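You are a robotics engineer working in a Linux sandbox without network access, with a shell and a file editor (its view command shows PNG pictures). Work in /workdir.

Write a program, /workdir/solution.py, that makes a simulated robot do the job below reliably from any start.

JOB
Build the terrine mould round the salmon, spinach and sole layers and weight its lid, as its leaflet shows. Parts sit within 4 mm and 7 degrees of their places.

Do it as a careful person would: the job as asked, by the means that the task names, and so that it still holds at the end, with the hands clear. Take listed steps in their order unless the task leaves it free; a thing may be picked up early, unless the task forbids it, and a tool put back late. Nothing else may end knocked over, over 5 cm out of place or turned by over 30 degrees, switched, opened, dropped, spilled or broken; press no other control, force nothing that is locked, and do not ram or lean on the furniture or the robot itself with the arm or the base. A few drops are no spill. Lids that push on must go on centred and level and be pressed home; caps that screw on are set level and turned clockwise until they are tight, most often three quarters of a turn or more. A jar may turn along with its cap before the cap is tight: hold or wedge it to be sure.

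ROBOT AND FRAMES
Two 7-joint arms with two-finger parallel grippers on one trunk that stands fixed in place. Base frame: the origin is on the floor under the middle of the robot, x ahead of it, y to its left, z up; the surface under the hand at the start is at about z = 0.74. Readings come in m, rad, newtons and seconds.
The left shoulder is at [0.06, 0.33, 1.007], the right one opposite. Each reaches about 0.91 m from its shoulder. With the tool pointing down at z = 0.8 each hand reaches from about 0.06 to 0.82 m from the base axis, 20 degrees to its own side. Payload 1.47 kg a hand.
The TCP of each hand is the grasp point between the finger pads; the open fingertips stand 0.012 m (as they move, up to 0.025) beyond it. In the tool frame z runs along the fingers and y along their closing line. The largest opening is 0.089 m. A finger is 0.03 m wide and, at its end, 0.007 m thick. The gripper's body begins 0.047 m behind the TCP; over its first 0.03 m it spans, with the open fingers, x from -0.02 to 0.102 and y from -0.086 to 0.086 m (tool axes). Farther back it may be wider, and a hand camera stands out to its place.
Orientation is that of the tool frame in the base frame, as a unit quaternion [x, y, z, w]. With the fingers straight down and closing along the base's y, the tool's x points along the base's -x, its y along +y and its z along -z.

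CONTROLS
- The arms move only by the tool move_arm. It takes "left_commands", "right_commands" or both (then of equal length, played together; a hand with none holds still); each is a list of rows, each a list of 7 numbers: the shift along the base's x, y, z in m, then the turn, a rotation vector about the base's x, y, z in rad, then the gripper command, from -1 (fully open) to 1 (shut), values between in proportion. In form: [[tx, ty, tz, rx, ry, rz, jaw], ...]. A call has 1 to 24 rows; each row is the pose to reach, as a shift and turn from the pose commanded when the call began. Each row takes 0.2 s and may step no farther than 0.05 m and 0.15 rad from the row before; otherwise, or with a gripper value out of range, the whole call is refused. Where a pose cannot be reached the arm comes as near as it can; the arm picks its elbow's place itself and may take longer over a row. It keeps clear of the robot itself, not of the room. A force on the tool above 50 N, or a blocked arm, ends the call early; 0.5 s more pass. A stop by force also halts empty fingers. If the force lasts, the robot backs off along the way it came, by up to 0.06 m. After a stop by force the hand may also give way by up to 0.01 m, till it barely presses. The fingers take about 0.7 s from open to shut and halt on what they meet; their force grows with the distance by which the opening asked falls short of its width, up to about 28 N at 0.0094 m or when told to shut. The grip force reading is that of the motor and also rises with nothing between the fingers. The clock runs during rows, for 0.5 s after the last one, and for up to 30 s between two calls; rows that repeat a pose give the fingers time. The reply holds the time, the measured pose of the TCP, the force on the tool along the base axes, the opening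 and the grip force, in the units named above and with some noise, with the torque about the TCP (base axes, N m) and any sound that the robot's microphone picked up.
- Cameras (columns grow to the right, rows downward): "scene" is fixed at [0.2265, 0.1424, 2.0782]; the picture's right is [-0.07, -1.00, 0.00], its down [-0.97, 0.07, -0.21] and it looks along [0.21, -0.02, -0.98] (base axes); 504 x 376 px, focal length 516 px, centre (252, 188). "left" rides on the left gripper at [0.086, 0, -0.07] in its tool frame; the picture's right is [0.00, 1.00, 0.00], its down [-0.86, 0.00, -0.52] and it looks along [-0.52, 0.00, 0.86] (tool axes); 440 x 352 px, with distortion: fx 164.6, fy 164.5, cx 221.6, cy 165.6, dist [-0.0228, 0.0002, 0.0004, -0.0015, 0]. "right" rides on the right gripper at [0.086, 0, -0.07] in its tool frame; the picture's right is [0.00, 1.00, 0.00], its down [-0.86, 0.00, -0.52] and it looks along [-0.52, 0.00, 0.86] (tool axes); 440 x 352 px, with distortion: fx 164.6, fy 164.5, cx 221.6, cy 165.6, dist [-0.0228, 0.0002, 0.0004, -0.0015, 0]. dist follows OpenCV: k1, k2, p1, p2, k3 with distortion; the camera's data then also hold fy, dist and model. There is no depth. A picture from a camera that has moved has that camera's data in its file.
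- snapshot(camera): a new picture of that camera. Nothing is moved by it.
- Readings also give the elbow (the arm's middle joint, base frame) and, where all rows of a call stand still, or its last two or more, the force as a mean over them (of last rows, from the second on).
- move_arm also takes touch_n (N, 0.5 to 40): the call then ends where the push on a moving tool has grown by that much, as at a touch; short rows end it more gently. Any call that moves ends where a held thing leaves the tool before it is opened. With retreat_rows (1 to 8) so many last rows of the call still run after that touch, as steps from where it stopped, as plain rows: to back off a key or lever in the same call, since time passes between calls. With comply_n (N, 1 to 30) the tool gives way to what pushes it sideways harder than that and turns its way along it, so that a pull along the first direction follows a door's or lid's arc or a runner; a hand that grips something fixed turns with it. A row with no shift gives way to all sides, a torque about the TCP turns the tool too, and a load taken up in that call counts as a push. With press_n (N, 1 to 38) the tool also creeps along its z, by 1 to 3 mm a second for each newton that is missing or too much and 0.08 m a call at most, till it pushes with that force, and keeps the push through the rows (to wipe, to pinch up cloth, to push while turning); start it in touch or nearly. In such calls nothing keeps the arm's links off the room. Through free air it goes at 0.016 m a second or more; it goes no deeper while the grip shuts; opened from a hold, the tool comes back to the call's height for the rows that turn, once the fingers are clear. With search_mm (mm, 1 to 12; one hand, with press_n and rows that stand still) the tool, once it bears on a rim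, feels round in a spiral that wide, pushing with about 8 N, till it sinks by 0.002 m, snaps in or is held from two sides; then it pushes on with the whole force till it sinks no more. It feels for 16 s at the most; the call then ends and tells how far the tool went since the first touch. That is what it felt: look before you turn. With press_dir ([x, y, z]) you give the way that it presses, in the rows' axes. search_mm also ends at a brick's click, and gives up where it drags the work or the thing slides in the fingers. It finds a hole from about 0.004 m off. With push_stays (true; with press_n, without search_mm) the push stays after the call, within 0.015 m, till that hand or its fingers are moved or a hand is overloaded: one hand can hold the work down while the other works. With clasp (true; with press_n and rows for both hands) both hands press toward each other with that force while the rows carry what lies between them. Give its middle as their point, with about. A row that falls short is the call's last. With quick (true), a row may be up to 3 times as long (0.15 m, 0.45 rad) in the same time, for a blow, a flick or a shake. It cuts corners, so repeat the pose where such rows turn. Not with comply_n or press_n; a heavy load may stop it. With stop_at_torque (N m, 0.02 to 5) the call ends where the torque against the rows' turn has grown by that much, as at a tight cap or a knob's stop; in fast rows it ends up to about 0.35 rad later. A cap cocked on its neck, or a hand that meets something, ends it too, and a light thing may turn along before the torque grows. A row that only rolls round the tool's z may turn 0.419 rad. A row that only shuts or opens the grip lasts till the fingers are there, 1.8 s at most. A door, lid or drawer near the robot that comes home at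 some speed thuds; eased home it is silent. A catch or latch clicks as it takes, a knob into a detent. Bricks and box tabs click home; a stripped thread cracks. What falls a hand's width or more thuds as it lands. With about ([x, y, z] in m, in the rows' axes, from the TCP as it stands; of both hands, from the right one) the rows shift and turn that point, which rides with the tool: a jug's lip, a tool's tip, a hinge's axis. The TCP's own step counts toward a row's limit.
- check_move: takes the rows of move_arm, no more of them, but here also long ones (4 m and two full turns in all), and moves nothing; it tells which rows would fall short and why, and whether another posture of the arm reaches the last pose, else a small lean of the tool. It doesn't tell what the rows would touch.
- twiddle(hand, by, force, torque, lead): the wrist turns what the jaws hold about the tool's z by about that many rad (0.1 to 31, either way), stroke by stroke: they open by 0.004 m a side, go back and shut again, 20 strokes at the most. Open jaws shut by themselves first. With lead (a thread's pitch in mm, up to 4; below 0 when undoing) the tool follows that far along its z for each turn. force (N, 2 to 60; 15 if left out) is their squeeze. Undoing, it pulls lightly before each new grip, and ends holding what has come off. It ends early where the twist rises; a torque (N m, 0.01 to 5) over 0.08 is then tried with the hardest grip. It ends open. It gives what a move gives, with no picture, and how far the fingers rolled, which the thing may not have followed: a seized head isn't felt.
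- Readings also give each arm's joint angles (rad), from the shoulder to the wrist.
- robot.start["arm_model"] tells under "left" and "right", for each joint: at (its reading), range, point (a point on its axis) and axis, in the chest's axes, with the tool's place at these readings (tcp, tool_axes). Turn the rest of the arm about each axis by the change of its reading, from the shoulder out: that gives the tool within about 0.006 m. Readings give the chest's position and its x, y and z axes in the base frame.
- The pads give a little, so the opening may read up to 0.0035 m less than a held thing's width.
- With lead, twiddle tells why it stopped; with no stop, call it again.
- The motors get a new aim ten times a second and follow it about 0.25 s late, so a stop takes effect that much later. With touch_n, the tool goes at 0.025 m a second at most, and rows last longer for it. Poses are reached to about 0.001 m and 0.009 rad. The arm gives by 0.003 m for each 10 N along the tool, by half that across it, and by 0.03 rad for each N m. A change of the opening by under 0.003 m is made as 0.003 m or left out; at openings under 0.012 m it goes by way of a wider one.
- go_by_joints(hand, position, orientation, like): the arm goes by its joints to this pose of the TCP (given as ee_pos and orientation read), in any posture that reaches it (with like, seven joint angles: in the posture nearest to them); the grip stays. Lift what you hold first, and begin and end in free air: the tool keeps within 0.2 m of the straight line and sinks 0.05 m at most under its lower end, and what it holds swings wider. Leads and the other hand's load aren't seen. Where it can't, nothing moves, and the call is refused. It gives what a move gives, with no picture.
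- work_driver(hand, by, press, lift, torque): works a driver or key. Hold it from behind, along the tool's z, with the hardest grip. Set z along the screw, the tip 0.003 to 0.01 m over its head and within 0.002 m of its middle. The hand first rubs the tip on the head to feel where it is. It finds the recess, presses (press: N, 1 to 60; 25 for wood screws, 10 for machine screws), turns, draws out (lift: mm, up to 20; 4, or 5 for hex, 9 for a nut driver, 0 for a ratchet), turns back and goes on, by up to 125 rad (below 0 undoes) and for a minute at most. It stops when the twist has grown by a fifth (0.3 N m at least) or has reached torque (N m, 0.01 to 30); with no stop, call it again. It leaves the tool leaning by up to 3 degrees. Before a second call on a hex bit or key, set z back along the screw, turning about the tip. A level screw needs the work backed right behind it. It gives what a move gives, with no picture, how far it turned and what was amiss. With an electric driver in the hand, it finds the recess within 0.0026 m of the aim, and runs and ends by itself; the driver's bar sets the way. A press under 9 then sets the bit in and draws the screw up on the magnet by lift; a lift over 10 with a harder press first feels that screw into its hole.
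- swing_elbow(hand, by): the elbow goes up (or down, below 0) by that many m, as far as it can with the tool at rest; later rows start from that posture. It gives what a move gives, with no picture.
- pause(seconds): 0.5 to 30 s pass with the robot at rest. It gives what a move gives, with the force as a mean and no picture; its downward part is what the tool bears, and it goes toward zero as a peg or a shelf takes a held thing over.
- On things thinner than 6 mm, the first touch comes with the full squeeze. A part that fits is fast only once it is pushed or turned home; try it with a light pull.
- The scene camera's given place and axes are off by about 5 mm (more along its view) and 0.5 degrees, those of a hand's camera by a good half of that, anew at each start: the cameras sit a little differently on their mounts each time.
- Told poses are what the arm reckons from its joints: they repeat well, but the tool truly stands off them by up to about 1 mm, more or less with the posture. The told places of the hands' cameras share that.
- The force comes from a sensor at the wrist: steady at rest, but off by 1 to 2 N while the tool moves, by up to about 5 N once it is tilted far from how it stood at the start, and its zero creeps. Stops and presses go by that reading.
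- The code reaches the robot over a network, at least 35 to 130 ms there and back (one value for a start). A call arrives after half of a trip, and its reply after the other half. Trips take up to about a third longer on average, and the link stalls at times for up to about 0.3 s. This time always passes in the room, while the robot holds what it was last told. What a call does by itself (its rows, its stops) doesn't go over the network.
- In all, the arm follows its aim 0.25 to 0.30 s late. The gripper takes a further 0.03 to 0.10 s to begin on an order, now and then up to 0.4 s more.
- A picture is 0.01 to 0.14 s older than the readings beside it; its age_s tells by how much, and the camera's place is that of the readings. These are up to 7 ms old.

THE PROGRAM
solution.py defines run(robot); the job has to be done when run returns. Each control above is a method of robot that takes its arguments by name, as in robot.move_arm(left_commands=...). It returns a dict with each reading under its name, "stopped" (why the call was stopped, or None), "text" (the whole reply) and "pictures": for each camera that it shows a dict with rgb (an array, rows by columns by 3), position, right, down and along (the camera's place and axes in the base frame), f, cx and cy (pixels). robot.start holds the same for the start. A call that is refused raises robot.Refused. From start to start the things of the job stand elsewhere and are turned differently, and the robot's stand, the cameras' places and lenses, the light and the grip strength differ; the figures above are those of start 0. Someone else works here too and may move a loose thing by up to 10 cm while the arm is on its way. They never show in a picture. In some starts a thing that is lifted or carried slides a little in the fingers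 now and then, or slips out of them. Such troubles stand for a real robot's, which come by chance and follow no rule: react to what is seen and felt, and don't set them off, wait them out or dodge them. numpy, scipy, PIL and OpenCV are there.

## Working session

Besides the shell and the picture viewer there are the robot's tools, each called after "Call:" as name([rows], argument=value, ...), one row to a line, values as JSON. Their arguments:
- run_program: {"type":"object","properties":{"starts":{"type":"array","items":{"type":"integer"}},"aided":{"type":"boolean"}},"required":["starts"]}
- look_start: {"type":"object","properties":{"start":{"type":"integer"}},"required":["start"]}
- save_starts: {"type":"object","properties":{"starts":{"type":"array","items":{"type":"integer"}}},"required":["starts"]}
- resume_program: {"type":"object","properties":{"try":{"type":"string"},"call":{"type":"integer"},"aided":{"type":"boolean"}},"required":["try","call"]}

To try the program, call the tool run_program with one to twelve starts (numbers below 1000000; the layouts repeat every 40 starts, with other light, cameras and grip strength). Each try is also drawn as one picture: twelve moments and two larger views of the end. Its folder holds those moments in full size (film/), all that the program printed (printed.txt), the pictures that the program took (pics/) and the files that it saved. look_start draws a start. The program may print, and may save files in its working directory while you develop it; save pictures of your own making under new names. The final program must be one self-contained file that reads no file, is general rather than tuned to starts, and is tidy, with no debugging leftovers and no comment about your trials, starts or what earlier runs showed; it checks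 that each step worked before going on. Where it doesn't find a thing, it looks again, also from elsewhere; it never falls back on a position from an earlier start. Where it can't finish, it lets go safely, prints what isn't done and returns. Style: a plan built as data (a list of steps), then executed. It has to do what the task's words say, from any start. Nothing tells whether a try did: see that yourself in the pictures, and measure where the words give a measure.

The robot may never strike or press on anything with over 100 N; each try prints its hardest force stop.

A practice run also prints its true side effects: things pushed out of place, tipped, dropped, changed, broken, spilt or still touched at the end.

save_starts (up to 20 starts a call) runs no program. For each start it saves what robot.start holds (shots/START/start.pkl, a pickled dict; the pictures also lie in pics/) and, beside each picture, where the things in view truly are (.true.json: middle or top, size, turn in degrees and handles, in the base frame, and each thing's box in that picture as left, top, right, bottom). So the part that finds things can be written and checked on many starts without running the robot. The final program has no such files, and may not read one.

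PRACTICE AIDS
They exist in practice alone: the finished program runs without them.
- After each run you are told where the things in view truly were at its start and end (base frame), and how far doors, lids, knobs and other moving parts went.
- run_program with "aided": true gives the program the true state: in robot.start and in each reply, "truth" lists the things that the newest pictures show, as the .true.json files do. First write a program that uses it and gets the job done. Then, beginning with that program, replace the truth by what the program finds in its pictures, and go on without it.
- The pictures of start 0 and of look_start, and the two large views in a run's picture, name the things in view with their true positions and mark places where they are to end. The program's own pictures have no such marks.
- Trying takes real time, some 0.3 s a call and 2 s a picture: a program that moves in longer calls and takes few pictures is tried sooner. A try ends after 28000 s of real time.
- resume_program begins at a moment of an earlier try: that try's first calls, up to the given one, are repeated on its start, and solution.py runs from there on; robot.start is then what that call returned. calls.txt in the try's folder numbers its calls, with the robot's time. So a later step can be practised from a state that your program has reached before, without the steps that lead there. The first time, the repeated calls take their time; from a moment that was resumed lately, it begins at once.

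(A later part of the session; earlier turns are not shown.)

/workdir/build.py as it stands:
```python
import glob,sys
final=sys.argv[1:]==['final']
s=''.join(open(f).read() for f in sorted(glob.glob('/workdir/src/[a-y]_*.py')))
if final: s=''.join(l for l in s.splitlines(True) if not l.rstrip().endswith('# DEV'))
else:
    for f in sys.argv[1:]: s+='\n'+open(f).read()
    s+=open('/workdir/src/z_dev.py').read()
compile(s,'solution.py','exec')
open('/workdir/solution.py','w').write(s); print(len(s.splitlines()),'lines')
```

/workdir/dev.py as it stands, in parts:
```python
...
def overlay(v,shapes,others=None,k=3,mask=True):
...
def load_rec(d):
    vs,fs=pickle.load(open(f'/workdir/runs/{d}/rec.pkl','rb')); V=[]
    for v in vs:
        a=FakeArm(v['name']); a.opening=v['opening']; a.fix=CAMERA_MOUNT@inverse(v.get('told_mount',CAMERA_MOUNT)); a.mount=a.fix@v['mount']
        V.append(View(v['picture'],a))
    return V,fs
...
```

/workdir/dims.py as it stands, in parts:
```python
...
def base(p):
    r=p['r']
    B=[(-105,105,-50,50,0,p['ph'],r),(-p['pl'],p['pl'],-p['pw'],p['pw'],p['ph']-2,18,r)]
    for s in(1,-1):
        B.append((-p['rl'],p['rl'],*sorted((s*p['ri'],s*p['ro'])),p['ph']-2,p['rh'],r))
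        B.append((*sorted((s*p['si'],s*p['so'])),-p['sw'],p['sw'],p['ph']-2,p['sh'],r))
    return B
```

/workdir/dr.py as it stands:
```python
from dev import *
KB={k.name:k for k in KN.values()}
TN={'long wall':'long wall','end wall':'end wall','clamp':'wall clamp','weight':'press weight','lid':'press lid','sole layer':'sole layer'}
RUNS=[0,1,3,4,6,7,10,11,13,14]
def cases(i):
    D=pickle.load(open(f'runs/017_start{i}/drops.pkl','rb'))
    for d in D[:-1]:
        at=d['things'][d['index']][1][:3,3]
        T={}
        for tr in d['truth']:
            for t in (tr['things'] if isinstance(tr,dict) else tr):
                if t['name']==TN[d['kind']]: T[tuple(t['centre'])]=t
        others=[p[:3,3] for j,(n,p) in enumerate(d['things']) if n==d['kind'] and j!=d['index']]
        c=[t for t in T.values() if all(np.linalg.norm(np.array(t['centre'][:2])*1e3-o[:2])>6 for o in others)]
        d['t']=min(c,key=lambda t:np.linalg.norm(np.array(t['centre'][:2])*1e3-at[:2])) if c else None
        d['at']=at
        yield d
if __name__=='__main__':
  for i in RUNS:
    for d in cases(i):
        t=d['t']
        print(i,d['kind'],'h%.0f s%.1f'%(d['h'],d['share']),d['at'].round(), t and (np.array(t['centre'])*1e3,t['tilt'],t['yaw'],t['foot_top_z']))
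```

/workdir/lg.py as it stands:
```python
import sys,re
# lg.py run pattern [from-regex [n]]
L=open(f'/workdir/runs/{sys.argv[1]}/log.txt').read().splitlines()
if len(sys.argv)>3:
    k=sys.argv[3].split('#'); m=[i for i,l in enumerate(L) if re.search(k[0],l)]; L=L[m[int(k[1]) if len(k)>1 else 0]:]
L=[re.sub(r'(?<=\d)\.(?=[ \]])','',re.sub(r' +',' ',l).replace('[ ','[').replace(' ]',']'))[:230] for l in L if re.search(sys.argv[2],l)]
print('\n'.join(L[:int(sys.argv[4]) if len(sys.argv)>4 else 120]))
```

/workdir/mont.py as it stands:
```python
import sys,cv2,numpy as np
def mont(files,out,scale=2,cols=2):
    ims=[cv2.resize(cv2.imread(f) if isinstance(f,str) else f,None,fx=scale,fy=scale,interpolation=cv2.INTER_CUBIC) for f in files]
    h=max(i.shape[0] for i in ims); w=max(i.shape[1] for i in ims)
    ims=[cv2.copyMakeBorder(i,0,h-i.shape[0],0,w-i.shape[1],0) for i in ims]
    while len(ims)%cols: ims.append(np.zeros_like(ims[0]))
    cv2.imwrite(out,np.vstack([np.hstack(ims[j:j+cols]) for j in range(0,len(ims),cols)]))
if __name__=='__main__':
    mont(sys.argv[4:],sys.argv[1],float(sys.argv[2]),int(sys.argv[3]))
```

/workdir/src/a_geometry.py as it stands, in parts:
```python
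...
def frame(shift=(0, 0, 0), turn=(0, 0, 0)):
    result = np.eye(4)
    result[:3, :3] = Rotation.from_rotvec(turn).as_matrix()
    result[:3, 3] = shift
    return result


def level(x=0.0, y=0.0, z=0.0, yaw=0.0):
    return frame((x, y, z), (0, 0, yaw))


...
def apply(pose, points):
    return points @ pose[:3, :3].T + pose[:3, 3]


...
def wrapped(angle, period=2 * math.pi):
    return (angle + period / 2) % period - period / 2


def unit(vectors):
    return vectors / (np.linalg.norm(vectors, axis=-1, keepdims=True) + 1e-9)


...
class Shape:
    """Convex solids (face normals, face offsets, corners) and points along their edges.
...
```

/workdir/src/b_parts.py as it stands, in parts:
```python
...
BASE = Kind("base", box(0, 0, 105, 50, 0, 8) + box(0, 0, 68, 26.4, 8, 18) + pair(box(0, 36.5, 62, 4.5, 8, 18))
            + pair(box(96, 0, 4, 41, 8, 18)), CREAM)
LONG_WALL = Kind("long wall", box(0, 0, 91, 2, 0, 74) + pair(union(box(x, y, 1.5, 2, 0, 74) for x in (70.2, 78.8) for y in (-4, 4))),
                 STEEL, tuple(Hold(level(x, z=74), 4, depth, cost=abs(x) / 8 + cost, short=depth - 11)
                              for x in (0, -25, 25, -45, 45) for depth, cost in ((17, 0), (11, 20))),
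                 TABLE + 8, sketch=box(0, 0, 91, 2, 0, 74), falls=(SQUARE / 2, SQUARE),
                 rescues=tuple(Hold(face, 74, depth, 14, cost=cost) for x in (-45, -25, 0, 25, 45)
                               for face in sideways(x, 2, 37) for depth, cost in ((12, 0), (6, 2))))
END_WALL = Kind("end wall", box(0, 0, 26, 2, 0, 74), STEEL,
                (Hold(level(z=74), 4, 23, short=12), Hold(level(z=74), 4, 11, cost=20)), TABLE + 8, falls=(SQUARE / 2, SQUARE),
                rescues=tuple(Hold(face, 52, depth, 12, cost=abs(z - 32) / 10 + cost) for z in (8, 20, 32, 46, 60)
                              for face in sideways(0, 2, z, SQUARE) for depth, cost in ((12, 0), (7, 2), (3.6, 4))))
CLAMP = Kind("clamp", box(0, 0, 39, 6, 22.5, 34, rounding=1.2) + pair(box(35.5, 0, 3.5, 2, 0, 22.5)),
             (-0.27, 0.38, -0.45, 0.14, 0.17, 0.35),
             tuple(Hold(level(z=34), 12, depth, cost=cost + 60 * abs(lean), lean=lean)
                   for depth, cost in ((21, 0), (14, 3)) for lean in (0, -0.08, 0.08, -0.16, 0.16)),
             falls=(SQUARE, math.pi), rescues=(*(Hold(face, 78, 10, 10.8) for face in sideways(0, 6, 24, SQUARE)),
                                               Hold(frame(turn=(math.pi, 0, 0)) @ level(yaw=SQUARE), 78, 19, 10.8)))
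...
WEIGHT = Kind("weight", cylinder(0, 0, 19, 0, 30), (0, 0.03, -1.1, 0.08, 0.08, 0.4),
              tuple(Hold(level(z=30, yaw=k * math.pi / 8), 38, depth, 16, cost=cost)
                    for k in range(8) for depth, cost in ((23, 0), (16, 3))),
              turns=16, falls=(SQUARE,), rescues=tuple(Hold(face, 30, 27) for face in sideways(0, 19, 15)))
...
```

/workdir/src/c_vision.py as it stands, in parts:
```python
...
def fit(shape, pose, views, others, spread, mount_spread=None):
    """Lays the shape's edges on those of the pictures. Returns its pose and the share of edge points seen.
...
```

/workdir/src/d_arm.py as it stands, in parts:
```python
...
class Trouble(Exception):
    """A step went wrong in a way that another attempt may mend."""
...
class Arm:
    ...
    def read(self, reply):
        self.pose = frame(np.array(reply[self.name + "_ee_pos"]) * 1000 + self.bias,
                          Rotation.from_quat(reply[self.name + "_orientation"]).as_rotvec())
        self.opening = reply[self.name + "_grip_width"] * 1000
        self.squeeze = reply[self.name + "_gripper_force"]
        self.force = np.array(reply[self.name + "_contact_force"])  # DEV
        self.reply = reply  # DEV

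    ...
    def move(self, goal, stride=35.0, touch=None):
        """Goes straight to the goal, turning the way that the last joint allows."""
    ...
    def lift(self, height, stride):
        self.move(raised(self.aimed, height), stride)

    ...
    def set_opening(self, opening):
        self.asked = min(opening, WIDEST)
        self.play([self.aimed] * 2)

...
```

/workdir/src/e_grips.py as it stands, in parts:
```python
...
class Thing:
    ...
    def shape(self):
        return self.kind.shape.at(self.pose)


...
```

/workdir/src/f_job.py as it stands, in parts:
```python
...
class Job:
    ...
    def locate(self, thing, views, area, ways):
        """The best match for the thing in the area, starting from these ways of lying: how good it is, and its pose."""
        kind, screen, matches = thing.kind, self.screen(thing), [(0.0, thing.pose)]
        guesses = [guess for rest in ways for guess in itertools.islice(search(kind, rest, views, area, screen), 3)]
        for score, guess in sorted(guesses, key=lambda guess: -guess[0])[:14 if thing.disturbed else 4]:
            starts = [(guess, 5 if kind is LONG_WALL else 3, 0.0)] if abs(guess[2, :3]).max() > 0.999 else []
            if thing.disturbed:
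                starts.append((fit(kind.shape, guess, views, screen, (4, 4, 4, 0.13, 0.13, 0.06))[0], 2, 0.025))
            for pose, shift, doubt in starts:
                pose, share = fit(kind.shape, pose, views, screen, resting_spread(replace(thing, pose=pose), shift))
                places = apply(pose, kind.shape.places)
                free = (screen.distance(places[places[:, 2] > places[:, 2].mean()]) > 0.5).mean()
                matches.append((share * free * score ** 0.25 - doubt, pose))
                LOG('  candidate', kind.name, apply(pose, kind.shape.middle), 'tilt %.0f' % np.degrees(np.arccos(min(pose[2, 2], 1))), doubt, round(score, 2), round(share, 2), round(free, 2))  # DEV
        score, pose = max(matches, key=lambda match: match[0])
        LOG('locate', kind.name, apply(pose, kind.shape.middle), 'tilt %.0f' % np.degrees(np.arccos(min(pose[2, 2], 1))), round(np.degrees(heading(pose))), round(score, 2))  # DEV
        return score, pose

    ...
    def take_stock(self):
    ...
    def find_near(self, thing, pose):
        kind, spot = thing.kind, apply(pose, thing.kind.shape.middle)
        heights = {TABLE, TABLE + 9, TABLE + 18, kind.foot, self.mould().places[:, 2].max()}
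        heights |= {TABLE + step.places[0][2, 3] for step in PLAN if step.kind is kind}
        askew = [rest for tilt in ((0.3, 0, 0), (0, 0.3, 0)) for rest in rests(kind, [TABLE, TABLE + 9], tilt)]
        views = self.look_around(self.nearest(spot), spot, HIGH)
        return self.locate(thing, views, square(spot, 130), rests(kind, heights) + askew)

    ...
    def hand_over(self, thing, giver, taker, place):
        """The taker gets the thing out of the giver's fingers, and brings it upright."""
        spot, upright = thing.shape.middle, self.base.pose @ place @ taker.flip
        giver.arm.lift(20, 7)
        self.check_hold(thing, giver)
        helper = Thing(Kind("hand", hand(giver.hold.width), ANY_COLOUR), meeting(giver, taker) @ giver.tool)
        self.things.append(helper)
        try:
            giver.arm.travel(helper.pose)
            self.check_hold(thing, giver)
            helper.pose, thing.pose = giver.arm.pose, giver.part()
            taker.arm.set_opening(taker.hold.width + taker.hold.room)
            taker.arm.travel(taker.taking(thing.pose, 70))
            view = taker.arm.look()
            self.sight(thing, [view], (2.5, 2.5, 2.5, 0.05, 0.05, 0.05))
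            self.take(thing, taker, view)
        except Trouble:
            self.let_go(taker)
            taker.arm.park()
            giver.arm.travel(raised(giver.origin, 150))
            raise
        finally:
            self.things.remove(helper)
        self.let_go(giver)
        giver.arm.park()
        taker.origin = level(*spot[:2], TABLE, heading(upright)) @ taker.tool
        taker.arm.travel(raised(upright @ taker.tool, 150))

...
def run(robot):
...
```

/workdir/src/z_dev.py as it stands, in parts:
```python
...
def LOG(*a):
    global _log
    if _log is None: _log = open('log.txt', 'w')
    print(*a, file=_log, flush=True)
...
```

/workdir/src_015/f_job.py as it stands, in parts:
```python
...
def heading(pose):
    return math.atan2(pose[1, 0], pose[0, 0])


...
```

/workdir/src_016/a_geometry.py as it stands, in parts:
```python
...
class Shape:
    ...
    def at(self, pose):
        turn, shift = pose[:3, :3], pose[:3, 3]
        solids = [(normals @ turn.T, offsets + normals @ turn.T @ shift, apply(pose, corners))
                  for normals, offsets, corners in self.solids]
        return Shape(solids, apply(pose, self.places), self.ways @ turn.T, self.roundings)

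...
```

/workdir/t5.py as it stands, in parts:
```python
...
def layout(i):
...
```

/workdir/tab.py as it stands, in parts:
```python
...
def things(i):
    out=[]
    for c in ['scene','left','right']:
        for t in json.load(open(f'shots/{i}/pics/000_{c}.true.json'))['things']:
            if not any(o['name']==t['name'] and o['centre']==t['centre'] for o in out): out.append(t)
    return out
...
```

```bash
cat /tmp/bash_jobs.1000/1ccd803d52e5/std*
```

```text
long0 0.57 [-0.3 1.1 -0.6]/0 | end 90 0.53 [ 0.4 0.5 -3.1]/1 | end 0 0.58 [-0.6 0.3 -0.5]/0 | clam180 0.56 [-0.4 1.5 0.9]/1 | weig90 0.77 [-0.2 1.9 -0.8]/0 | lid0 0.54 [-0.6 1.7 0.5]/1 | sole0 0.73 [0.8 1.1 0.1]/1
long0 0.48 [ 0.7 0.2 -0.1]/0 | end 0 0.59 [0.9 0.5 0.2]/2 | end 0 0.65 [ 1.  0.8 -0.1]/1 | clam180 0.60 [0.1 0.6 1.6]/1 | weig0 0.64 [-0.3 0.7 -1.1]/2 | lid0 0.50 [ 0.3 -0.7 0.2]/1 | sole7 0.55 [0. 0.1 0. ]/1
long0 0.53 [ 0.6 1.3 -0.3]/0 | end 0 0.54 [ 1.2 0.5 -0.1]/0 | clam176 0.59 [ 0.4 0.6 -0.2]/0 | weig0 0.71 [ 1.  0.7 -0.9]/1 | lid0 0.50 [ 0.5 0.7 -0.4]/1 | sole16 0.66 [ 0.4 -0.4 -0.6]/0
long0 0.53 [ 1.2 -0.5 -0. ]/0 | end 0 0.62 [ 0.7 0. -0. ]/0 | end 4 0.57 [ 0.9 -0.8 -0.1]/1 | clam0 0.61 [ 1.2 -0.6 -0.5]/2 | weig0 0.82 [ 1.9 -0.8 -0.6]/2 | lid0 0.61 [ 1.8 -0.4 1. ]/0 | sole0 0.77 [ 1.2 -1.  0.6]/1
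long0 0.55 [-1.3 0. -0.3]/0 | end 0 0.58 [-1.2 -0.1 0.3]/0 | end 0 0.67 [-1.4 -0.4 0.2]/0 | clam180 0.56 [-1.6 0.3 0.8]/0 | weig90 0.65 [-1.5 0.4 -1.1]/1 | lid0 0.53 [-0.3 -1.1 0. ]/1 | sole176 0.60 [-0.7 -0.3 0.5]/1
long47 0.39 [1. 1.7 0.3]/2 | clam0 0.69 [-0.  1.2 0.2]/2 | weig0 0.78 [-0.8 0.4 -1. ]/1 | lid0 0.57 [-0.1 1.2 -0. ]/1 | sole0 0.77 [-0.4 1.3 0.5]/1
long0 0.48 [-1.6 -0.7 -0.7]/0 | end 6 0.63 [-2. -0.1 -0.8]/1 | end 69 0.53 [-159.3 -89.2  -1.6]/19 <<< | clam90 0.60 [-2.1 -0.2 0.3]/1 | weig0 0.71 [-0.1 0.8 -0.3]/1 | lid0 0.47 [-1. -0.2 0.1]/0 | sole23 0.63 [-0.  0.4 -0.2]/1
long0 0.54 [-0.2 0.1 -0.4]/0 | end 0 0.62 [-0.8 0.5 -0.7]/0 | clam90 0.61 [-0.6 1.4 -0.7]/1 | weig0 0.63 [-0.4 0.5 -1.1]/2 | lid0 0.54 [-0.1 0.2 0.6]/1 | sole0 0.51 [-0.6 -0.4 -0.1]/0
long0 0.50 [-1.4 -0.1 0.2]/0 | end 0 0.59 [-1.1 -0.3 0.2]/0 | end 15 0.38 [-1. -4.5 2.2]/8 <<< | clam90 0.60 [-1.4 -0.3 1.1]/0 | weig0 0.71 [-0.8 0.5 -1. ]/2 | lid22 0.50 [-0.2 0.1 -0.7]/1 | sole17 0.70 [-0.2 0.1 -0.2]/0
long0 0.52 [0. 1.6 0.6]/0 | end 94 0.73 [-0.5 1.  1.2]/1 | end 0 0.57 [-1.7 1.3 0.7]/2 | clam0 0.69 [0. 2.3 0.8]/1 | weig180 0.75 [ 0.2 0.4 -0.8]/1 | lid11 0.42 [-0.3 0.7 0.1]/0 | sole3 0.71 [-0.8 0.2 -1.5]/6 <<<
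```

```bash
cd /workdir && cat > d8.py <<'E'
from d5 import cases,KB,RUNS,err
import dev
from dev import *
dev.LOG=print
i=int(sys.argv[1]); V=load_rec(f'017_start{i}')[0]; d=list(cases(i))[int(sys.argv[2])]
job=Job.__new__(Job); job.things=[Thing(KB[n],p) for n,p in d['things']]; thing=job.things[d['index']]
job.base=job.things[0]; job.base.place=level(); thing.disturbed=True
views=[V[k] for k in d['views']]
job.look_around=lambda *a:views; job.nearest=lambda s:None
score,pose=job.find_near(thing,thing.pose); print(d['t'])
mont([overlay(v,[thing.kind.shape.at(pose)],k=1,mask=False) for v in views],'v/a.png',1.3,3)
E
python3 d8.py 10 2
```

```text
  candidate end wall [536.84 136.06 755.06] tilt 110 0.025 0.39 0.65 1.0
  candidate end wall [385.31  47.14 759.26] tilt 89 0.0 0.37 0.57 1.0
  candidate end wall [380.64  46.84 753.44] tilt 87 0.025 0.37 0.7 1.0
  candidate end wall [385.32  47.14 759.29] tilt 89 0.0 0.37 0.57 1.0
  candidate end wall [380.65  46.81 753.43] tilt 88 0.025 0.37 0.71 1.0
  candidate end wall [476.5  245.68 784.91] tilt 0 0.0 0.36 0.63 1.0
  candidate end wall [473.04 246.9  784.78] tilt 6 0.025 0.36 0.78 1.0
  candidate end wall [476.45 245.7  784.66] tilt 0 0.0 0.36 0.63 1.0
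  candidate end wall [473.04 246.9  784.78] tilt 6 0.025 0.36 0.78 1.0
  candidate end wall [536.69 136.53 756.75] tilt 67 0.025 0.36 0.64 1.0
  candidate end wall [536.44 136.73 760.32] tilt 89 0.0 0.35 0.54 1.0
  candidate end wall [536.47 137.4  758.39] tilt 74 0.025 0.35 0.64 1.0
  candidate end wall [536.44 136.74 760.36] tilt 89 0.0 0.35 0.54 1.0
  candidate end wall [536.47 137.4  758.39] tilt 74 0.025 0.35 0.64 1.0
  candidate end wall [536.47 137.52 758.67] tilt 108 0.025 0.35 0.64 1.0
  candidate end wall [536.42 136.77 756.74] tilt 105 0.025 0.31 0.59 0.97
  candidate end wall [538.45 133.81 751.01] tilt 89 0.0 0.3 0.52 0.97
  candidate end wall [536.46 137.16 757.72] tilt 74 0.025 0.3 0.61 1.0
  candidate end wall [536.71 136.14 754.98] tilt 108 0.025 0.3 0.63 0.97
  candidate end wall [538.65 133.73 750.14] tilt 89 0.0 0.3 0.5 0.97
  candidate end wall [536.69 136.48 755.92] tilt 72 0.025 0.3 0.64 1.0
  candidate end wall [535.61 137.94 741.9 ] tilt 91 0.0 0.28 0.56 0.71
  candidate end wall [535.68 138.   742.22] tilt 93 0.025 0.28 0.52 0.72
locate end wall [473.04 246.9  784.78] tilt 6 78 0.58
{'name': 'end wall', 'centre': [0.54, 0.136, 0.755], 'size': [0.052, 0.004, 0.074], 'yaw': 176.0, 'tilt': 69, 'foot_top_z': [0.74, 0.77]}
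```

View /workdir/v/a.png

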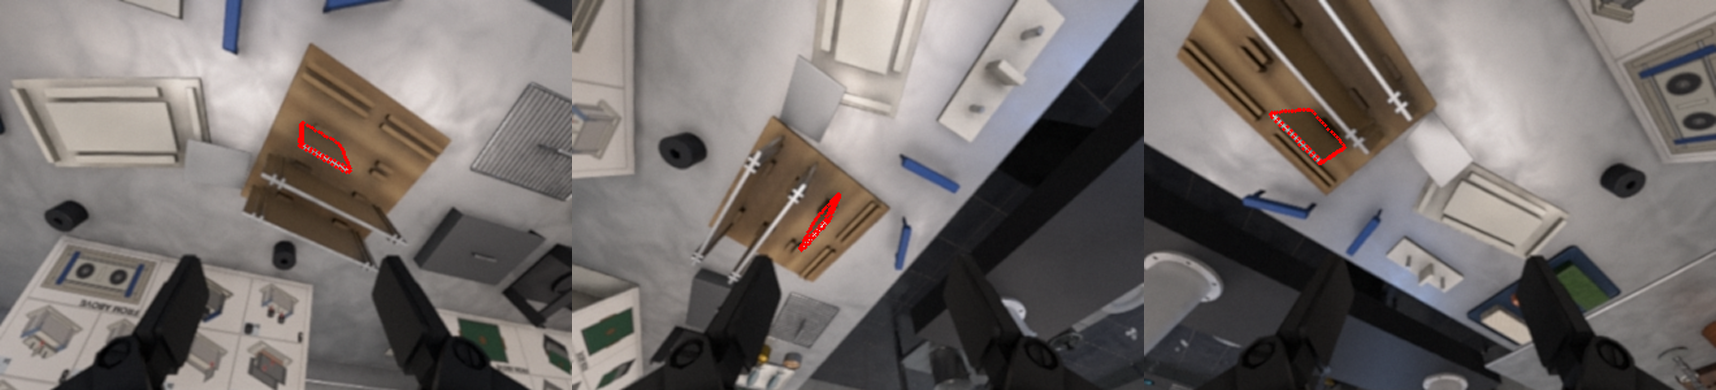

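```bash
cd /workdir && python3 - <<'E'
p='/workdir/src/f_job.py'; s=open(p).read()
def sub(a,b):
    global s
    assert s.count(a)==1,(a,s.count(a)); s=s.replace(a,b)
sub("places[:, 2].mean()]) > 0.5).mean()","places[:, 2].mean()]) > (0.5 if pose[2, 2] > 0.9 else 5)).mean()")
sub("(2.5, 2.5, 2.5, 0.05, 0.05, 0.05)","(2.5, 2.5, 2.5, 0.07, 0.07, 0.07)")
open(p,'w').write(s)
E
cat > d9.py <<'E'
from dev import *
import t5,os
from multiprocessing import Pool
def work(run):
    i=int(run.split('start')[1])%40
    V=load_rec(run)[0]; views=V[:6]
    for v in views: v.arm.mount=[w for w in V[12:] if w.arm.name==v.arm.name][0].arm.mount if any(w.arm.name==v.arm.name for w in V[12:]) else v.arm.mount
    job=Job.__new__(Job); job.survey=lambda:views; job.arms=[0]; T=t5.layout(i); t0=time.time()
    def cal(arm,vs):
        job.base.pose,_=fit(BASE.shape,job.base.pose,vs,Shape(),(5,5,.3,.002,.002,.04)); return True
    job.calibrate=cal; job.take_stock(); out=run+' '
    for t in job.things:
        c=[o for o in T if o.kind is t.kind]
        if not c: continue
        o=min(c,key=lambda o:np.linalg.norm(o.shape.middle-t.shape.middle)); e=np.linalg.norm(apply(o.pose,o.kind.shape.middle)-apply(t.pose,t.kind.shape.middle))
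        a=0 if t.kind is WEIGHT else abs(np.degrees(wrapped(heading(o.pose)-heading(t.pose),math.pi))); tl=np.degrees(np.arccos(min(1,o.pose[:3,2]@t.pose[:3,2])))
        out+=f"{t.kind.name[:2]}{e:.0f}/{a:.0f}"+('<<<%.0f'%tl if e>5 or a>4 or tl>10 else '')+' '
    return out+'%.0fs'%(time.time()-t0)
if __name__=='__main__':
    runs=sorted(os.path.basename(os.path.dirname(f)) for p in sys.argv[1:] for f in glob.glob(f'runs/{p}*/rec.pkl'))
    for o in Pool(2).imap(work,runs): print(o,flush=True)
E
OMP_NUM_THREADS=1 python3 d9.py 016 015
```

```text
015_start1 ba0/0 tr1/0 sa2/1 sp2/0 so2/0 ra1/0 lo1/0 lo2/0 en2/0 en2/0 cl1/0 cl1/0 we1/0 we1/0 li1/0 75s
015_start2 ba2/0 tr2/1 sa3/1 sp2/0 so3/0 ra1/0 lo1/0 lo0/0 en1/0 en1/0 cl2/0 cl2/1 we2/0 we3/0 li2/0 76s
015_start3 ba1/0 tr3/0 sa2/0 sp2/0 so1/0 ra1/0 lo1/0 lo1/0 en1/0 en1/0 cl2/0 cl2/1 we2/0 we1/0 li1/0 75s
015_start4 ba1/0 tr3/0 sa3/0 sp4/0 so3/0 ra2/0 lo2/0 lo1/0 en1/0 en1/0 cl1/0 cl2/0 we1/0 we3/0 li2/1 78s
015_start6 ba2/0 tr2/0 sa1/0 sp2/0 so2/1 ra1/0 lo1/0 lo1/0 en1/0 en1/0 cl1/0 cl1/0 we2/0 we2/0 li1/0 74s
015_start9 ba1/0 tr3/0 sa2/0 sp1/0 so1/0 ra1/0 lo1/0 lo1/0 en1/0 en1/0 cl1/0 cl1/0 we2/0 we1/0 li1/0 76s
016_start1 ba0/0 tr1/0 sa2/1 sp2/0 so2/0 ra1/0 lo1/0 lo1/0 en1/0 en1/0 cl0/0 cl1/0 we1/0 we0/0 li1/0 75s
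016_start10 ba2/1 tr2/0 sa3/1 sp1/2 so3/1 ra3/0 lo2/0 lo3/0 en3/0 en3/0 cl2/0 cl2/1 we3/0 we1/0 li1/0 72s
016_start11 ba1/0 tr2/0 sa1/0 sp0/0 so1/0 ra1/0 lo1/0 lo1/0 en1/0 en1/0 cl1/0 cl1/0 we2/0 we1/0 li1/0 71s
016_start13 ba1/0 tr2/0 sa1/0 sp1/1 so1/0 ra1/0 lo2/0 lo1/0 en1/0 en2/0 cl1/0 cl1/0 we3/0 we2/0 li2/0 73s
016_start14 ba1/0 tr1/0 sa1/1 sp1/0 so0/0 ra1/0 lo1/0 lo1/0 en1/0 en1/0 cl1/0 cl1/0 we1/0 we1/0 li1/0 76s
016_start15 ba1/0 tr2/0 sa2/0 sp2/0 so2/0 ra1/0 lo1/0 lo1/0 en1/0 en1/0 cl1/0 cl1/0 we0/0 we1/0 li1/0 75s
016_start16 ba0/0 tr1/0 sa1/0 sp0/0 so1/0 ra1/0 lo1/0 lo1/0 en0/0 en1/0 cl1/1 cl1/0 we1/0 we2/0 li1/0 73s
016_start3 ba1/0 tr2/0 sa2/0 sp2/0 so1/0 ra1/0 lo1/0 lo1/0 en1/0 en1/0 cl3/0 cl2/1 we1/0 we2/0 li1/1 66s
Still running in the background as job /tmp/bash_jobs.1000/6a20c9f57966 (pid 5043).
```

```bash
cd /workdir && cat > x_inject.py <<'E'
_carry = Job.carry
_todo = [END_WALL, CLAMP, WEIGHT, LONG_WALL]
def carry2(self, thing, grip, goal):
    if thing.kind in _todo:
        _todo.remove(thing.kind); arm = grip.arm
        rng = np.random.default_rng(int(abs(thing.pose[0, 3]) * 1e3))
        arm.lift(20, 7); arm.lift(rng.uniform(65, 90) if thing.kind in (END_WALL, LONG_WALL) else rng.uniform(25, 50), 20)
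        way = unit((np.array([500, 0]) - arm.pose[:2, 3])) * (rng.uniform(0, 70) if thing.kind is not CLAMP else 20)
        if thing.kind is LONG_WALL: way = np.array([-100, -30])
        turn = rng.choice([-1, 1]) * (0.7 if thing.kind is WEIGHT else 0.45)
        arm.move(level(*way) @ arm.aimed @ frame(turn=(turn, 0, 0)))
        arm.set_opening(arm.opening + 14); arm.lift(30, 15)
        LOG('INJECTED', thing.kind.name)
        raise Trouble('dev drop')
    _carry(self, thing, grip, goal)
Job.carry = carry2
E
sleep 200; tail -n 5 /tmp/bash_jobs.1000/6a20c9f57966/stdout; python3 build.py x_inject.py
```

```text
016_start3 ba1/0 tr2/0 sa2/0 sp2/0 so1/0 ra1/0 lo1/0 lo1/0 en1/0 en1/0 cl3/0 cl2/1 we1/0 we2/0 li1/1 66s
016_start4 ba1/0 tr3/0 sa3/0 sp4/0 so3/0 ra2/0 lo2/0 lo1/0 en2/0 en1/0 cl1/0 cl2/1 we1/0 we3/0 li2/1 67s
016_start6 ba2/0 tr2/0 sa1/0 sp1/0 so2/1 ra1/0 lo1/0 lo1/0 en1/0 en1/0 cl1/0 cl1/0 we2/0 we2/0 li1/0 68s
016_start7 ba2/0 tr1/0 sa0/0 sp1/1 so1/1 ra2/0 lo2/0 lo2/0 en2/0 en2/0 cl2/1 cl1/0 we1/0 we1/0 li1/0 64s
016_start8 ba1/0 tr1/0 sa1/0 sp1/0 so1/0 ra0/0 lo1/0 lo1/0 en1/0 en0/0 cl0/0 cl2/0 we1/0 we1/0 li0/0 64s
1248 lines
```

Call:
run_program(starts=[30,8,17,22])

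```text
start 30: the program ran to its end; ended at 620 s after 318 calls; force stops 0; side effects: none; picture: runs/018_start30/film.png
truly, at the start (base frame, m): mould base middle [0.655, -0.019, 0.749], turned -86.0 degrees; long wall middle [0.61, 0.261, 0.785], turned -84.0 degrees; end wall middle [0.558, 0.301, 0.785], turned -84.0 degrees; wall clamp middle [0.466, 0.29, 0.749], turned -152.0 degrees; long wall middle [0.658, 0.266, 0.785], turned -84.0 degrees; end wall middle [0.567, 0.211, 0.785], turned -84.0 degrees; wall clamp middle [0.746, 0.14, 0.757], turned -53.0 degrees; salmon layer middle [0.566, -0.278, 0.752], turned -92.0 degrees; spinach layer middle [0.644, -0.281, 0.752], turned -92.0 degrees; sole layer middle [0.488, -0.275, 0.752], turned -92.0 degrees; press lid middle [0.473, -0.05, 0.759], turned -65.0 degrees; press weight middle [0.755, -0.102, 0.755], turned 0.0 degrees; press weight middle [0.551, 0.069, 0.755], turned -150.0 degrees; draining rack middle [0.586, 0.259, 0.75], turned -84.0 degrees; wire rack middle [0.506, 0.49, 0.755], turned -90.0 degrees; fillet tray middle [0.566, -0.278, 0.744], turned -92.0 degrees
truly, at the end (base frame, m): mould base middle [0.655, -0.019, 0.749], turned -86.0 degrees; long wall middle [0.683, -0.017, 0.785], turned -86.0 degrees; end wall middle [0.65, 0.055, 0.785], turned -176.0 degrees; wall clamp middle [0.469, 0.289, 0.748], turned -152.0 degrees; long wall middle [0.625, -0.021, 0.785], turned 94.0 degrees; end wall middle [0.461, 0.174, 0.742], turned -26.0 degrees; wall clamp middle [0.746, 0.14, 0.757], turned -53.0 degrees; sole layer middle [0.655, -0.019, 0.8], turned -85.0 degrees; press lid middle [0.473, -0.05, 0.759], turned -65.0 degrees; press weight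 middle [0.755, -0.102, 0.755], turned 0.0 degrees; press weight middle [0.551, 0.069, 0.755], turned -150.0 degrees; wire rack middle [0.506, 0.49, 0.755], turned -90.0 degrees; wood chip cup middle [0.474, 0.637, 0.75], turned -90.0 degrees; spirit burner middle [0.556, 0.637, 0.758], turned -90.0 degrees; fillet tray middle [0.566, -0.278, 0.744], turned -92.0 degrees; drip plate middle [0.666, 0.495, 0.757], turned -90.0 degrees
Once more: dev drop
Once more: dev drop
Once more: the end wall is not in the fingers
Stopped, as no grip takes the end wall to its place. Not done: end wall, clamp, lid, weight

start 8: the program ran to its end; ended at 382 s after 190 calls; force stops 0; side effects: mould clamp on the floor; picture: runs/018_start8/film.png
truly, at the start (base frame, m): mould base middle [0.618, -0.016, 0.749], turned 88.0 degrees; long wall middle [0.648, 0.251, 0.785], turned -87.0 degrees; end wall middle [0.598, 0.294, 0.785], turned -87.0 degrees; wall clamp middle [0.459, 0.143, 0.757], turned -132.0 degrees; long wall middle [0.696, 0.254, 0.785], turned -87.0 degrees; end wall middle [0.602, 0.204, 0.785], turned -87.0 degrees; wall clamp middle [0.741, 0.081, 0.757], turned 157.0 degrees; salmon layer middle [0.558, -0.275, 0.752], turned -86.0 degrees; spinach layer middle [0.636, -0.27, 0.752], turned -86.0 degrees; sole layer middle [0.48, -0.28, 0.752], turned -86.0 degrees; press lid middle [0.474, -0.088, 0.759], turned -110.0 degrees; press weight middle [0.76, -0.015, 0.755], turned 80.0 degrees; press weight middle [0.473, 0.035, 0.755], turned -53.0 degrees; draining rack middle [0.624, 0.25, 0.75], turned -87.0 degrees; fillet tray middle [0.558, -0.275, 0.744], turned -86.0 degrees; wire rack middle [0.506, 0.49, 0.755],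 turned -90.0 degrees
truly, at the end (base frame, m): mould base middle [0.618, -0.016, 0.749], turned 88.0 degrees; long wall middle [0.489, 0.219, 0.746], turned -85.0 degrees; end wall middle [0.598, 0.294, 0.785], turned -87.0 degrees; wall clamp middle [0.228, -0.268, 0.017], turned -19.0 degrees; long wall middle [0.589, -0.016, 0.785], turned 88.0 degrees; end wall middle [0.602, 0.204, 0.785], turned -87.0 degrees; wall clamp middle [0.741, 0.081, 0.757], turned 157.0 degrees; sole layer middle [0.619, -0.017, 0.8], turned -92.0 degrees; press lid middle [0.474, -0.088, 0.759], turned -110.0 degrees; press weight middle [0.76, -0.015, 0.755], turned 80.0 degrees; press weight middle [0.473, 0.035, 0.755], turned -53.0 degrees; wire rack middle [0.506, 0.49, 0.755], turned -90.0 degrees; wood chip cup middle [0.474, 0.637, 0.75], turned -90.0 degrees; spirit burner middle [0.556, 0.637, 0.758], turned -90.0 degrees; fillet tray middle [0.558, -0.275, 0.744], turned -86.0 degrees; drip plate middle [0.666, 0.495, 0.757], turned -90.0 degrees
Once more: dev drop
Stopped, as no grip takes the long wall to its place. Not done: long wall, end wall, clamp, lid, weight

start 17: the program ran to its end; ended at 1586 s after 480 calls; force stops 0; side effects: none; picture: runs/018_start17/film.png
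truly, at the start (base frame, m): mould base middle [0.569, 0.024, 0.749], turned -92.0 degrees; long wall middle [0.52, 0.265, 0.785], turned -90.0 degrees; end wall middle [0.472, 0.31, 0.785], turned -90.0 degrees; wall clamp middle [0.344, 0.376, 0.757], turned 81.0 degrees; long wall middle [0.568, 0.265, 0.785], turned -90.0 degrees; end wall middle [0.472, 0.22, 0.785], turned -90.0 degrees; wall clamp middle [0.691, 0.318, 0.757], turned -131.0 degrees; salmon layer middle [0.46, -0.211, 0.752], turned -99.0 degrees; spinach layer middle [0.537, -0.223, 0.752], turned -99.0 degrees; sole layer middle [0.383, -0.198, 0.752], turned -99.0 degrees; press lid middle [0.41, -0.006, 0.759], turned 48.0 degrees; press weight middle [0.672, -0.037, 0.755], turned 130.0 degrees; press weight middle [0.67, 0.22, 0.755], turned -107.0 degrees; fillet tray middle [0.46, -0.211, 0.744], turned -99.0 degrees; draining rack middle [0.496, 0.265, 0.75], turned -90.0 degrees; wire rack middle [0.406, 0.54, 0.755], turned -90.0 degrees
truly, at the end (base frame, m): mould base middle [0.569, 0.024, 0.749], turned -92.0 degrees; long wall middle [0.455, 0.235, 0.783], turned -90.0 degrees; end wall middle [0.476, 0.31, 0.785], turned -90.0 degrees; wall clamp middle [0.344, 0.376, 0.757], turned 81.0 degrees; long wall middle [0.598, 0.023, 0.785], turned -92.0 degrees; end wall middle [0.476, 0.22, 0.785], turned -90.0 degrees; wall clamp middle [0.691, 0.318, 0.757], turned -131.0 degrees; salmon layer middle [0.568, 0.024, 0.766], turned -92.0 degrees; spinach layer middle [0.569, 0.025, 0.783], turned 89.0 degrees; sole layer middle [0.568, 0.024, 0.8], turned -91.0 degrees; press lid middle [0.41, -0.006, 0.759], turned 48.0 degrees; press weight middle [0.672, -0.037,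 0.755], turned 130.0 degrees; press weight middle [0.67, 0.22, 0.755], turned -107.0 degrees; wire rack middle [0.406, 0.54, 0.755], turned -90.0 degrees; drip plate middle [0.566, 0.545, 0.757], turned -90.0 degrees; wood chip cup middle [0.374, 0.687, 0.75], turned -90.0 degrees
Once more: dev drop
Once more: the long wall is not where it was
Once more: the long wall was not found
Once more: the long wall was not found
Once more: the long wall was not found
Once more: the long wall was not found
Once more: the long wall is not where it was
Once more: the long wall was not found
Once more: the long wall was not found
Stopped, as the long wall does not get to its place. Not done: long wall, end wall, clamp, lid, weight

start 22: the program ran to its end; ended at 958 s after 451 calls; force stops 0; side effects: mould clamp on the floor; picture: runs/018_start22/film.png
truly, at the start (base frame, m): mould base middle [0.589, 0.016, 0.749], turned -91.0 degrees; long wall middle [0.57, 0.265, 0.785], turned -90.0 degrees; end wall middle [0.522, 0.31, 0.785], turned -90.0 degrees; wall clamp middle [0.407, 0.143, 0.757], turned -65.0 degrees; long wall middle [0.618, 0.265, 0.785], turned -90.0 degrees; end wall middle [0.522, 0.22, 0.785], turned -90.0 degrees; wall clamp middle [0.652, 0.408, 0.757], turned -172.0 degrees; salmon layer middle [0.558, -0.226, 0.752], turned -89.0 degrees; spinach layer middle [0.636, -0.226, 0.752], turned -89.0 degrees; sole layer middle [0.48, -0.227, 0.752], turned -89.0 degrees; press lid middle [0.476, 0.001, 0.759], turned -84.0 degrees; press weight middle [0.751, 0.079, 0.755], turned -162.0 degrees; press weight middle [0.751, -0.113, 0.755], turned 83.0 degrees; fillet tray middle [0.558, -0.226, 0.744], turned -89.0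 degrees; draining rack middle [0.546, 0.265, 0.75], turned -90.0 degrees
truly, at the end (base frame, m): mould base middle [0.589, 0.016, 0.749], turned -91.0 degrees; long wall middle [0.618, 0.015, 0.785], turned -91.0 degrees; end wall middle [0.59, 0.09, 0.785], turned -1.0 degrees; long wall middle [0.56, 0.016, 0.785], turned 89.0 degrees; end wall middle [0.571, 0.348, 0.75], turned 91.0 degrees; wall clamp middle [0.652, 0.408, 0.757], turned -172.0 degrees; sole layer middle [0.59, 0.016, 0.8], turned -91.0 degrees; press lid middle [0.476, 0.001, 0.759], turned -84.0 degrees; press weight middle [0.751, 0.079, 0.755], turned -162.0 degrees; press weight middle [0.751, -0.113, 0.755], turned 83.0 degrees; wire rack middle [0.456, 0.54, 0.755], turned -90.0 degrees; drip plate middle [0.616, 0.545, 0.757], turned -90.0 degrees; spirit burner middle [0.506, 0.687, 0.758], turned -90.0 degrees; draining rack middle [0.546, 0.264, 0.75], turned -90.0 degrees; fillet tray middle [0.558, -0.226, 0.744], turned -89.0 degrees; press ram middle [0.611, -0.678, 0.789], turned -90.0 degrees
Once more: dev drop
Once more: dev drop
Once more: the left arm was stopped: stopped in row 5 (left hand): the held thing left the tool; the commanded pose is now the measured one
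Once more: the left arm was stopped: stopped in row 4 (left hand): the held thing left the tool; the commanded pose is now the measured one
Stopped, as no grip takes the end wall to its place. Not done: end wall, clamp, lid, weight
```

```bash
cd /workdir && python3 lg.py 018_start30 'CHOOSE|slip|move|joints|sight|locate|TROUBLE|REFUSED' 'INJECTED end' 34; echo; python3 lg.py 018_start22 'CHOOSE|slip|sight|locate|TROUBLE|REFUSED|INJ|joints' 'INJECTED long' 60 | grep -v 'joints.*err \[[-0-9. ]*\] q .* t [0-9.]* $' ; echo;  python3 lg.py 018_start8 'CHOOSE|slip|sight|locate|TROUBLE|REFUSED|INJ' 'INJECTED long' 60; echo;  python3 lg.py 018_start17 'CHOOSE|slip|sight|locate|TROUBLE|REFUSED|INJ' 'INJECTED long' 12
```

```text
TROUBLE dev drop
 move l 2 [559.8 187.5 948.7] err [0.3 -0.2 -0.4] [-5 -2 -5] F [0.1 -0.2 -0.1] w 17.8/0.1 t 442.5 
 move l 5 [570.6 189 971.2] err [0 0.2 -0.3] [-5 -2 -5] F [0.4 -0.2 -0.4] w 17.8/0.0 t 444.1 
 move l 3 [585.6 191.2 1002.7] err [0.3 0.2 -0.1] [-5 -2 -5] F [0.3 -0.4 -0.3] w 17.8/0.0 t 445.4 
 joints l [360 460 1000] err [-0.9 -0.6 -0.4] q [-0.2 -0.5 -0.1 2.4 -0.1 1.2 -2.5] t 451.1 
 move r 2 [360 -460.3 1000.6] err [0 -0.5 -0.5] [0 0 0] F [0.2 0.3 -0.3] w 88.9/0.1 t 452.1 
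 joints r [636.7 -1.5 945] err [-1.1 0.4 -0.9] q [0.4 0.8 0.3 1 -0.2 1.4 -2.4] t 454.5 
 move r 17 [666.9 -63.7 945] err [1 -1.3 1] [-3 0 -1] F [0.1 0.2 -0.3] w 88.9/0.0 t 458.6 
 move r 17 [612.5 -46.6 945] err [0.5 0.2 0.3] [-2 1 1] F [0.2 0.2 -0.1] w 88.9/0.1 t 462.8 
 joints r [360 -460 1000] err [-0.7 -0.8 0.1] q [-0.2 -0.5 -0.1 2.4 -0.1 1.2 -2.5] t 468.4 
 move l 2 [359.1 459.4 999.6] err [0.7 0.2 0.1] [-2 -1 2] F [0.2 -0.2 -0.2] w 88.9/0.1 t 470.0 
 joints l [548.9 234 945] err [-0.2 -1.8 0] q [0.1 0.1 0.1 2 -0 1.1 -2.6] t 471.5 
 move l 17 [494.6 179.2 945] err [-0.4 1.3 0.1] [3 -2 -6] F [0.3 0 -0.4] w 88.9/0.0 t 475.7 
 move l 17 [560.4 138.8 945] err [0.2 0.4 0] [-3 3 -1] F [0.2 0.1 -0.2] w 88.9/0.1 t 479.8 
locate end wall [452.2 180.8 741.2] tilt 90 143 0.58
CHOOSE end wall [556.5 299.9 747.7] [74.5 0 8] left cost 0.9 tilt 0 depth 23 lean 0.0 at [0 0 74]
 move l 2 [560.5 139.1 945.2] err [0.1 0.2 0.1] [0 0 -1] F [0.2 -0.2 -0.4] w 24.8/0.1 t 500.9 
 joints l [562.6 244 945] err [-0.1 -0.8 0.2] q [0.2 0.2 -0.1 1.9 0 1.1 1.8] t 502.6 
 move l 3 [562.6 244 883.2] err [-0.4 -0.2 -0.4] [3 -3 -4] F [0.1 -0.1 -0.2] w 24.8/0.1 t 503.8 
sight end wall [557.3 300.1 747.7] [0.8 0.2 -0] [-0 0 -20.9] 0.84
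 move l 3 [557.2 300.3 883.2] err [0.4 0.1 0.2] [-3 6 4] F [0 -0.2 -0.4] w 24.8/0.1 t 505.2 
 move l 4 [557.2 300.4 852.2] err [0.4 -0.1 0.3] [-3 6 4] F [0.1 0 -0.3] w 24.8/0.1 t 506.6 
sight end wall [556.9 300 747.8] [-0.3 -0.1 0.1] [0.2 -0.4 17.6] 0.72
 move l 10 [556.9 300.2 826.3] err [0.2 0.3 0] [3 -2 -3] F [0.1 0 -0.3] w 24.8/0.0 t 509.4 
 move l 3 [556.9 300.2 823.3] err [0.3 0.1 0] [3 -2 -3] F [-0.2 -0.1 -0.2] w 24.8/0.1 t 510.7 
 move l 2 [556.9 300.2 823.3] err [0.2 0.2 -0.2] [-3 -5 -3] F [-0.5 -0.1 -0.4] w 3.8/25.5 t 512.1 
slip [0.1 -0 0.2] [-3.6 5.4 3.5] w 3.8/25.5
 move l 4 [556.9 300.3 843.1] err [-0.1 0.2 0.5] [1 -2 -1] F [0.3 -0.2 -1] w 3.8/26.2 t 513.7 
 move l 5 [556.9 300.3 921.3] err [0 0.1 0.1] [1 -2 -1] F [0.1 -0.2 -1.1] w 3.8/25.8 t 515.3 
 move l 15 [649.2 54.2 921.7] err [-0.1 -0.4 -0.3] [1 -2 4] F [0 0.1 -1] w 3.8/25.7 t 518.9 
 move l 6 [648.4 54.5 903.6] err [-0.3 0.6 0.1] [2 -1 4] F [0.5 0 -0.7] w 3.8/25.6 t 521.4 
 move l 4 [648.1 54.4 900.1] err [0.2 0.3 0.7] [2 -1 2] F [0 -0.2 -0.8] w 3.8/25.4 t 523.4 
 move l 11 [648.1 54.4 893.6] err [0.5 0.1 0.7] [2 -1 2] F [0 -0.2 -0.7] w 3.8/26.3 t 526.2 
 move l 20 [648.1 54.4 838.1] err [0.2 -0.4 -0] [2 -1 2] F [0.1 -0.1 -0.9] w 3.8/26.1 t 530.9 

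INJECTED long wall
TROUBLE dev drop
locate long wall [402.9 232.3 744.9] tilt 89 86 0.49
CHOOSE long wall [618.9 265.4 748] [0 29.1 8] left cost 0.7 tilt 0 depth 17 lean 0.0 at [0 0 74]
sight long wall [618.5 265.4 748] [-0.4 -0 -0] [0 -0.3 0.1] 0.92
sight long wall [618.5 265.5 748] [-0 0.1 -0] [-0.7 -1 -0.8] 0.82
slip [-0.2 -0 -0.2] [-2.6 2.8 -1] w 3.9/18.7
CHOOSE long wall [366 235 744.5] [0 -29.1 8] left cost 7.2 tilt -10 depth 6 lean 0.0 at [-45 2 37]
CHOOSE long wall [366 235 744.5] [0 -29.1 8] right cost 0.8 tilt -5 depth 17 lean 0.0 at [0 0 74]
sight long wall [367.5 236 746.3] [1.6 1 1.7] [-19.6 9.1 9.6] 0.71
sight long wall [367.8 236.9 748.1] [0.3 0.9 1.9] [-29.5 18 1.8] 0.48
slip [-0.1 -0.3 -0.2] [0.9 5 1.4] w 74.1/20.8
sight long wall [454.6 34 936.9] [-0.4 0.8 1.4] [-4.4 16.3 -9.8] 0.78
sight long wall [454.5 34.1 937] [-0.1 0.1 0.1] [1.4 0.8 -0.7] 0.79
slip [-0.1 0.5 -0.1] [-3.4 -1.4 -3.2] w 3.9/19.2
 REFUSED it found no way there; nothing moved
CHOOSE end wall [522.8 220.6 748] [74.5 0 8] left cost 0.7 tilt 0 depth 23 lean 0.0 at [0 0 74]
sight end wall [522.8 220.3 748] [-0 -0.3 -0] [-0.2 -0 15.1] 0.85
sight end wall [522.8 220.4 748] [0 0.1 -0] [-0.3 -0.2 5.5] 0.69
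slip [0.5 0.2 0.4] [-0.4 1.3 -5.2] w 3.9/18.8
INJECTED end wall
TROUBLE dev drop
locate end wall [564.6 338.2 756.9] tilt 89 88 0.38
locate end wall [273.7 -382.6 742.6] tilt 87 0 0.43
locate end wall [373.9 -300.4 740.1] tilt 91 0 0.49
CHOOSE end wall [523 310.6 747.9] [74.5 0 8] left cost 0.7 tilt 0 depth 23 lean 0.0 at [0 0 74]
sight end wall [522.8 310.3 747.9] [-0.2 -0.3 0] [-0 -1.3 11.1] 0.86
sight end wall [522.7 310.3 748] [-0.1 -0 0] [-0 -0.4 -1.1] 0.65
slip [-0.2 0.2 -0.2] [-1.6 0.6 0] w 3.9/19.1
TROUBLE the left arm was stopped: stopped in row 5 (left hand): the held thing left the tool; the commanded pose is now the measured one
locate end wall [525.4 354.5 756.5] tilt 94 144 0.67
CHOOSE end wall [503.2 325.1 759.3] [74.5 0 8] left cost 5.1 tilt 0 depth 7 lean 0.0 at [0 2 46]
CHOOSE end wall [503.2 325.1 759.3] [74.5 0 8] right cost 0.7 tilt 0 depth 23 lean 0.0 at [0 0 74]
sight end wall [503.1 325.7 760] [-0.1 0.7 0.8] [-9 10.3 -20.2] 0.9
sight end wall [503.1 325.8 760.6] [0 0 0.5] [-2.3 -2.1 -1.2] 0.72
slip [0.4 -0 -0.8] [2.6 -3.8 -3.7] w 52.4/20.2

INJECTED long wall
TROUBLE dev drop
locate long wall [489.3 217.6 745.3] tilt 88 94 0.54
CHOOSE long wall [696.5 253.6 747.7] [0 29.1 8] left cost 1.1 tilt 0 depth 17 lean 0.0 at [0 0 74]
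sight long wall [695 253.4 747.7] [-1.5 -0.2 0] [-0.2 2.5 -1.6] 0.91
sight long wall [694.9 253.5 747.7] [-0.1 0.1 0.1] [-1.3 0.7 -1.1] 0.76
slip [0.1 -0.4 0.6] [-2.8 5.3 -1.5] w 4.0/20.1

INJECTED long wall
TROUBLE dev drop
locate long wall [562.3 263.8 793.8] tilt 0 90 0.28
locate long wall [299.7 -214.4 780.7] tilt 0 90 0.32
locate long wall [394.3 -316.9 780.7] tilt 34 177 0.3
CHOOSE long wall [568.6 265.4 747.8] [0 -29.1 8] left cost 0.9 tilt 0 depth 17 lean 0.0 at [0 0 74]
sight long wall [568.7 265.4 747.8] [0 -0 -0] [-0.1 -3.9 -0.2] 0.94
sight long wall [568.9 265.4 747.8] [0.3 0 -0] [-0.8 -4 0.1] 0.82
slip [-0.4 -0.3 0.2] [5.5 -4.5 1.3] w 4.1/25.8
CHOOSE long wall [390.9 -337.3 750.1] [0 29.1 8] left cost 2.7 tilt 0 depth 17 lean 0.0 at [0 0 74]
sight long wall [395.2 -333 750.3] [4.3 4.4 0.2] [-12.3 -0.4 13.9] 0.14
TROUBLE the long wall is not where it was
```

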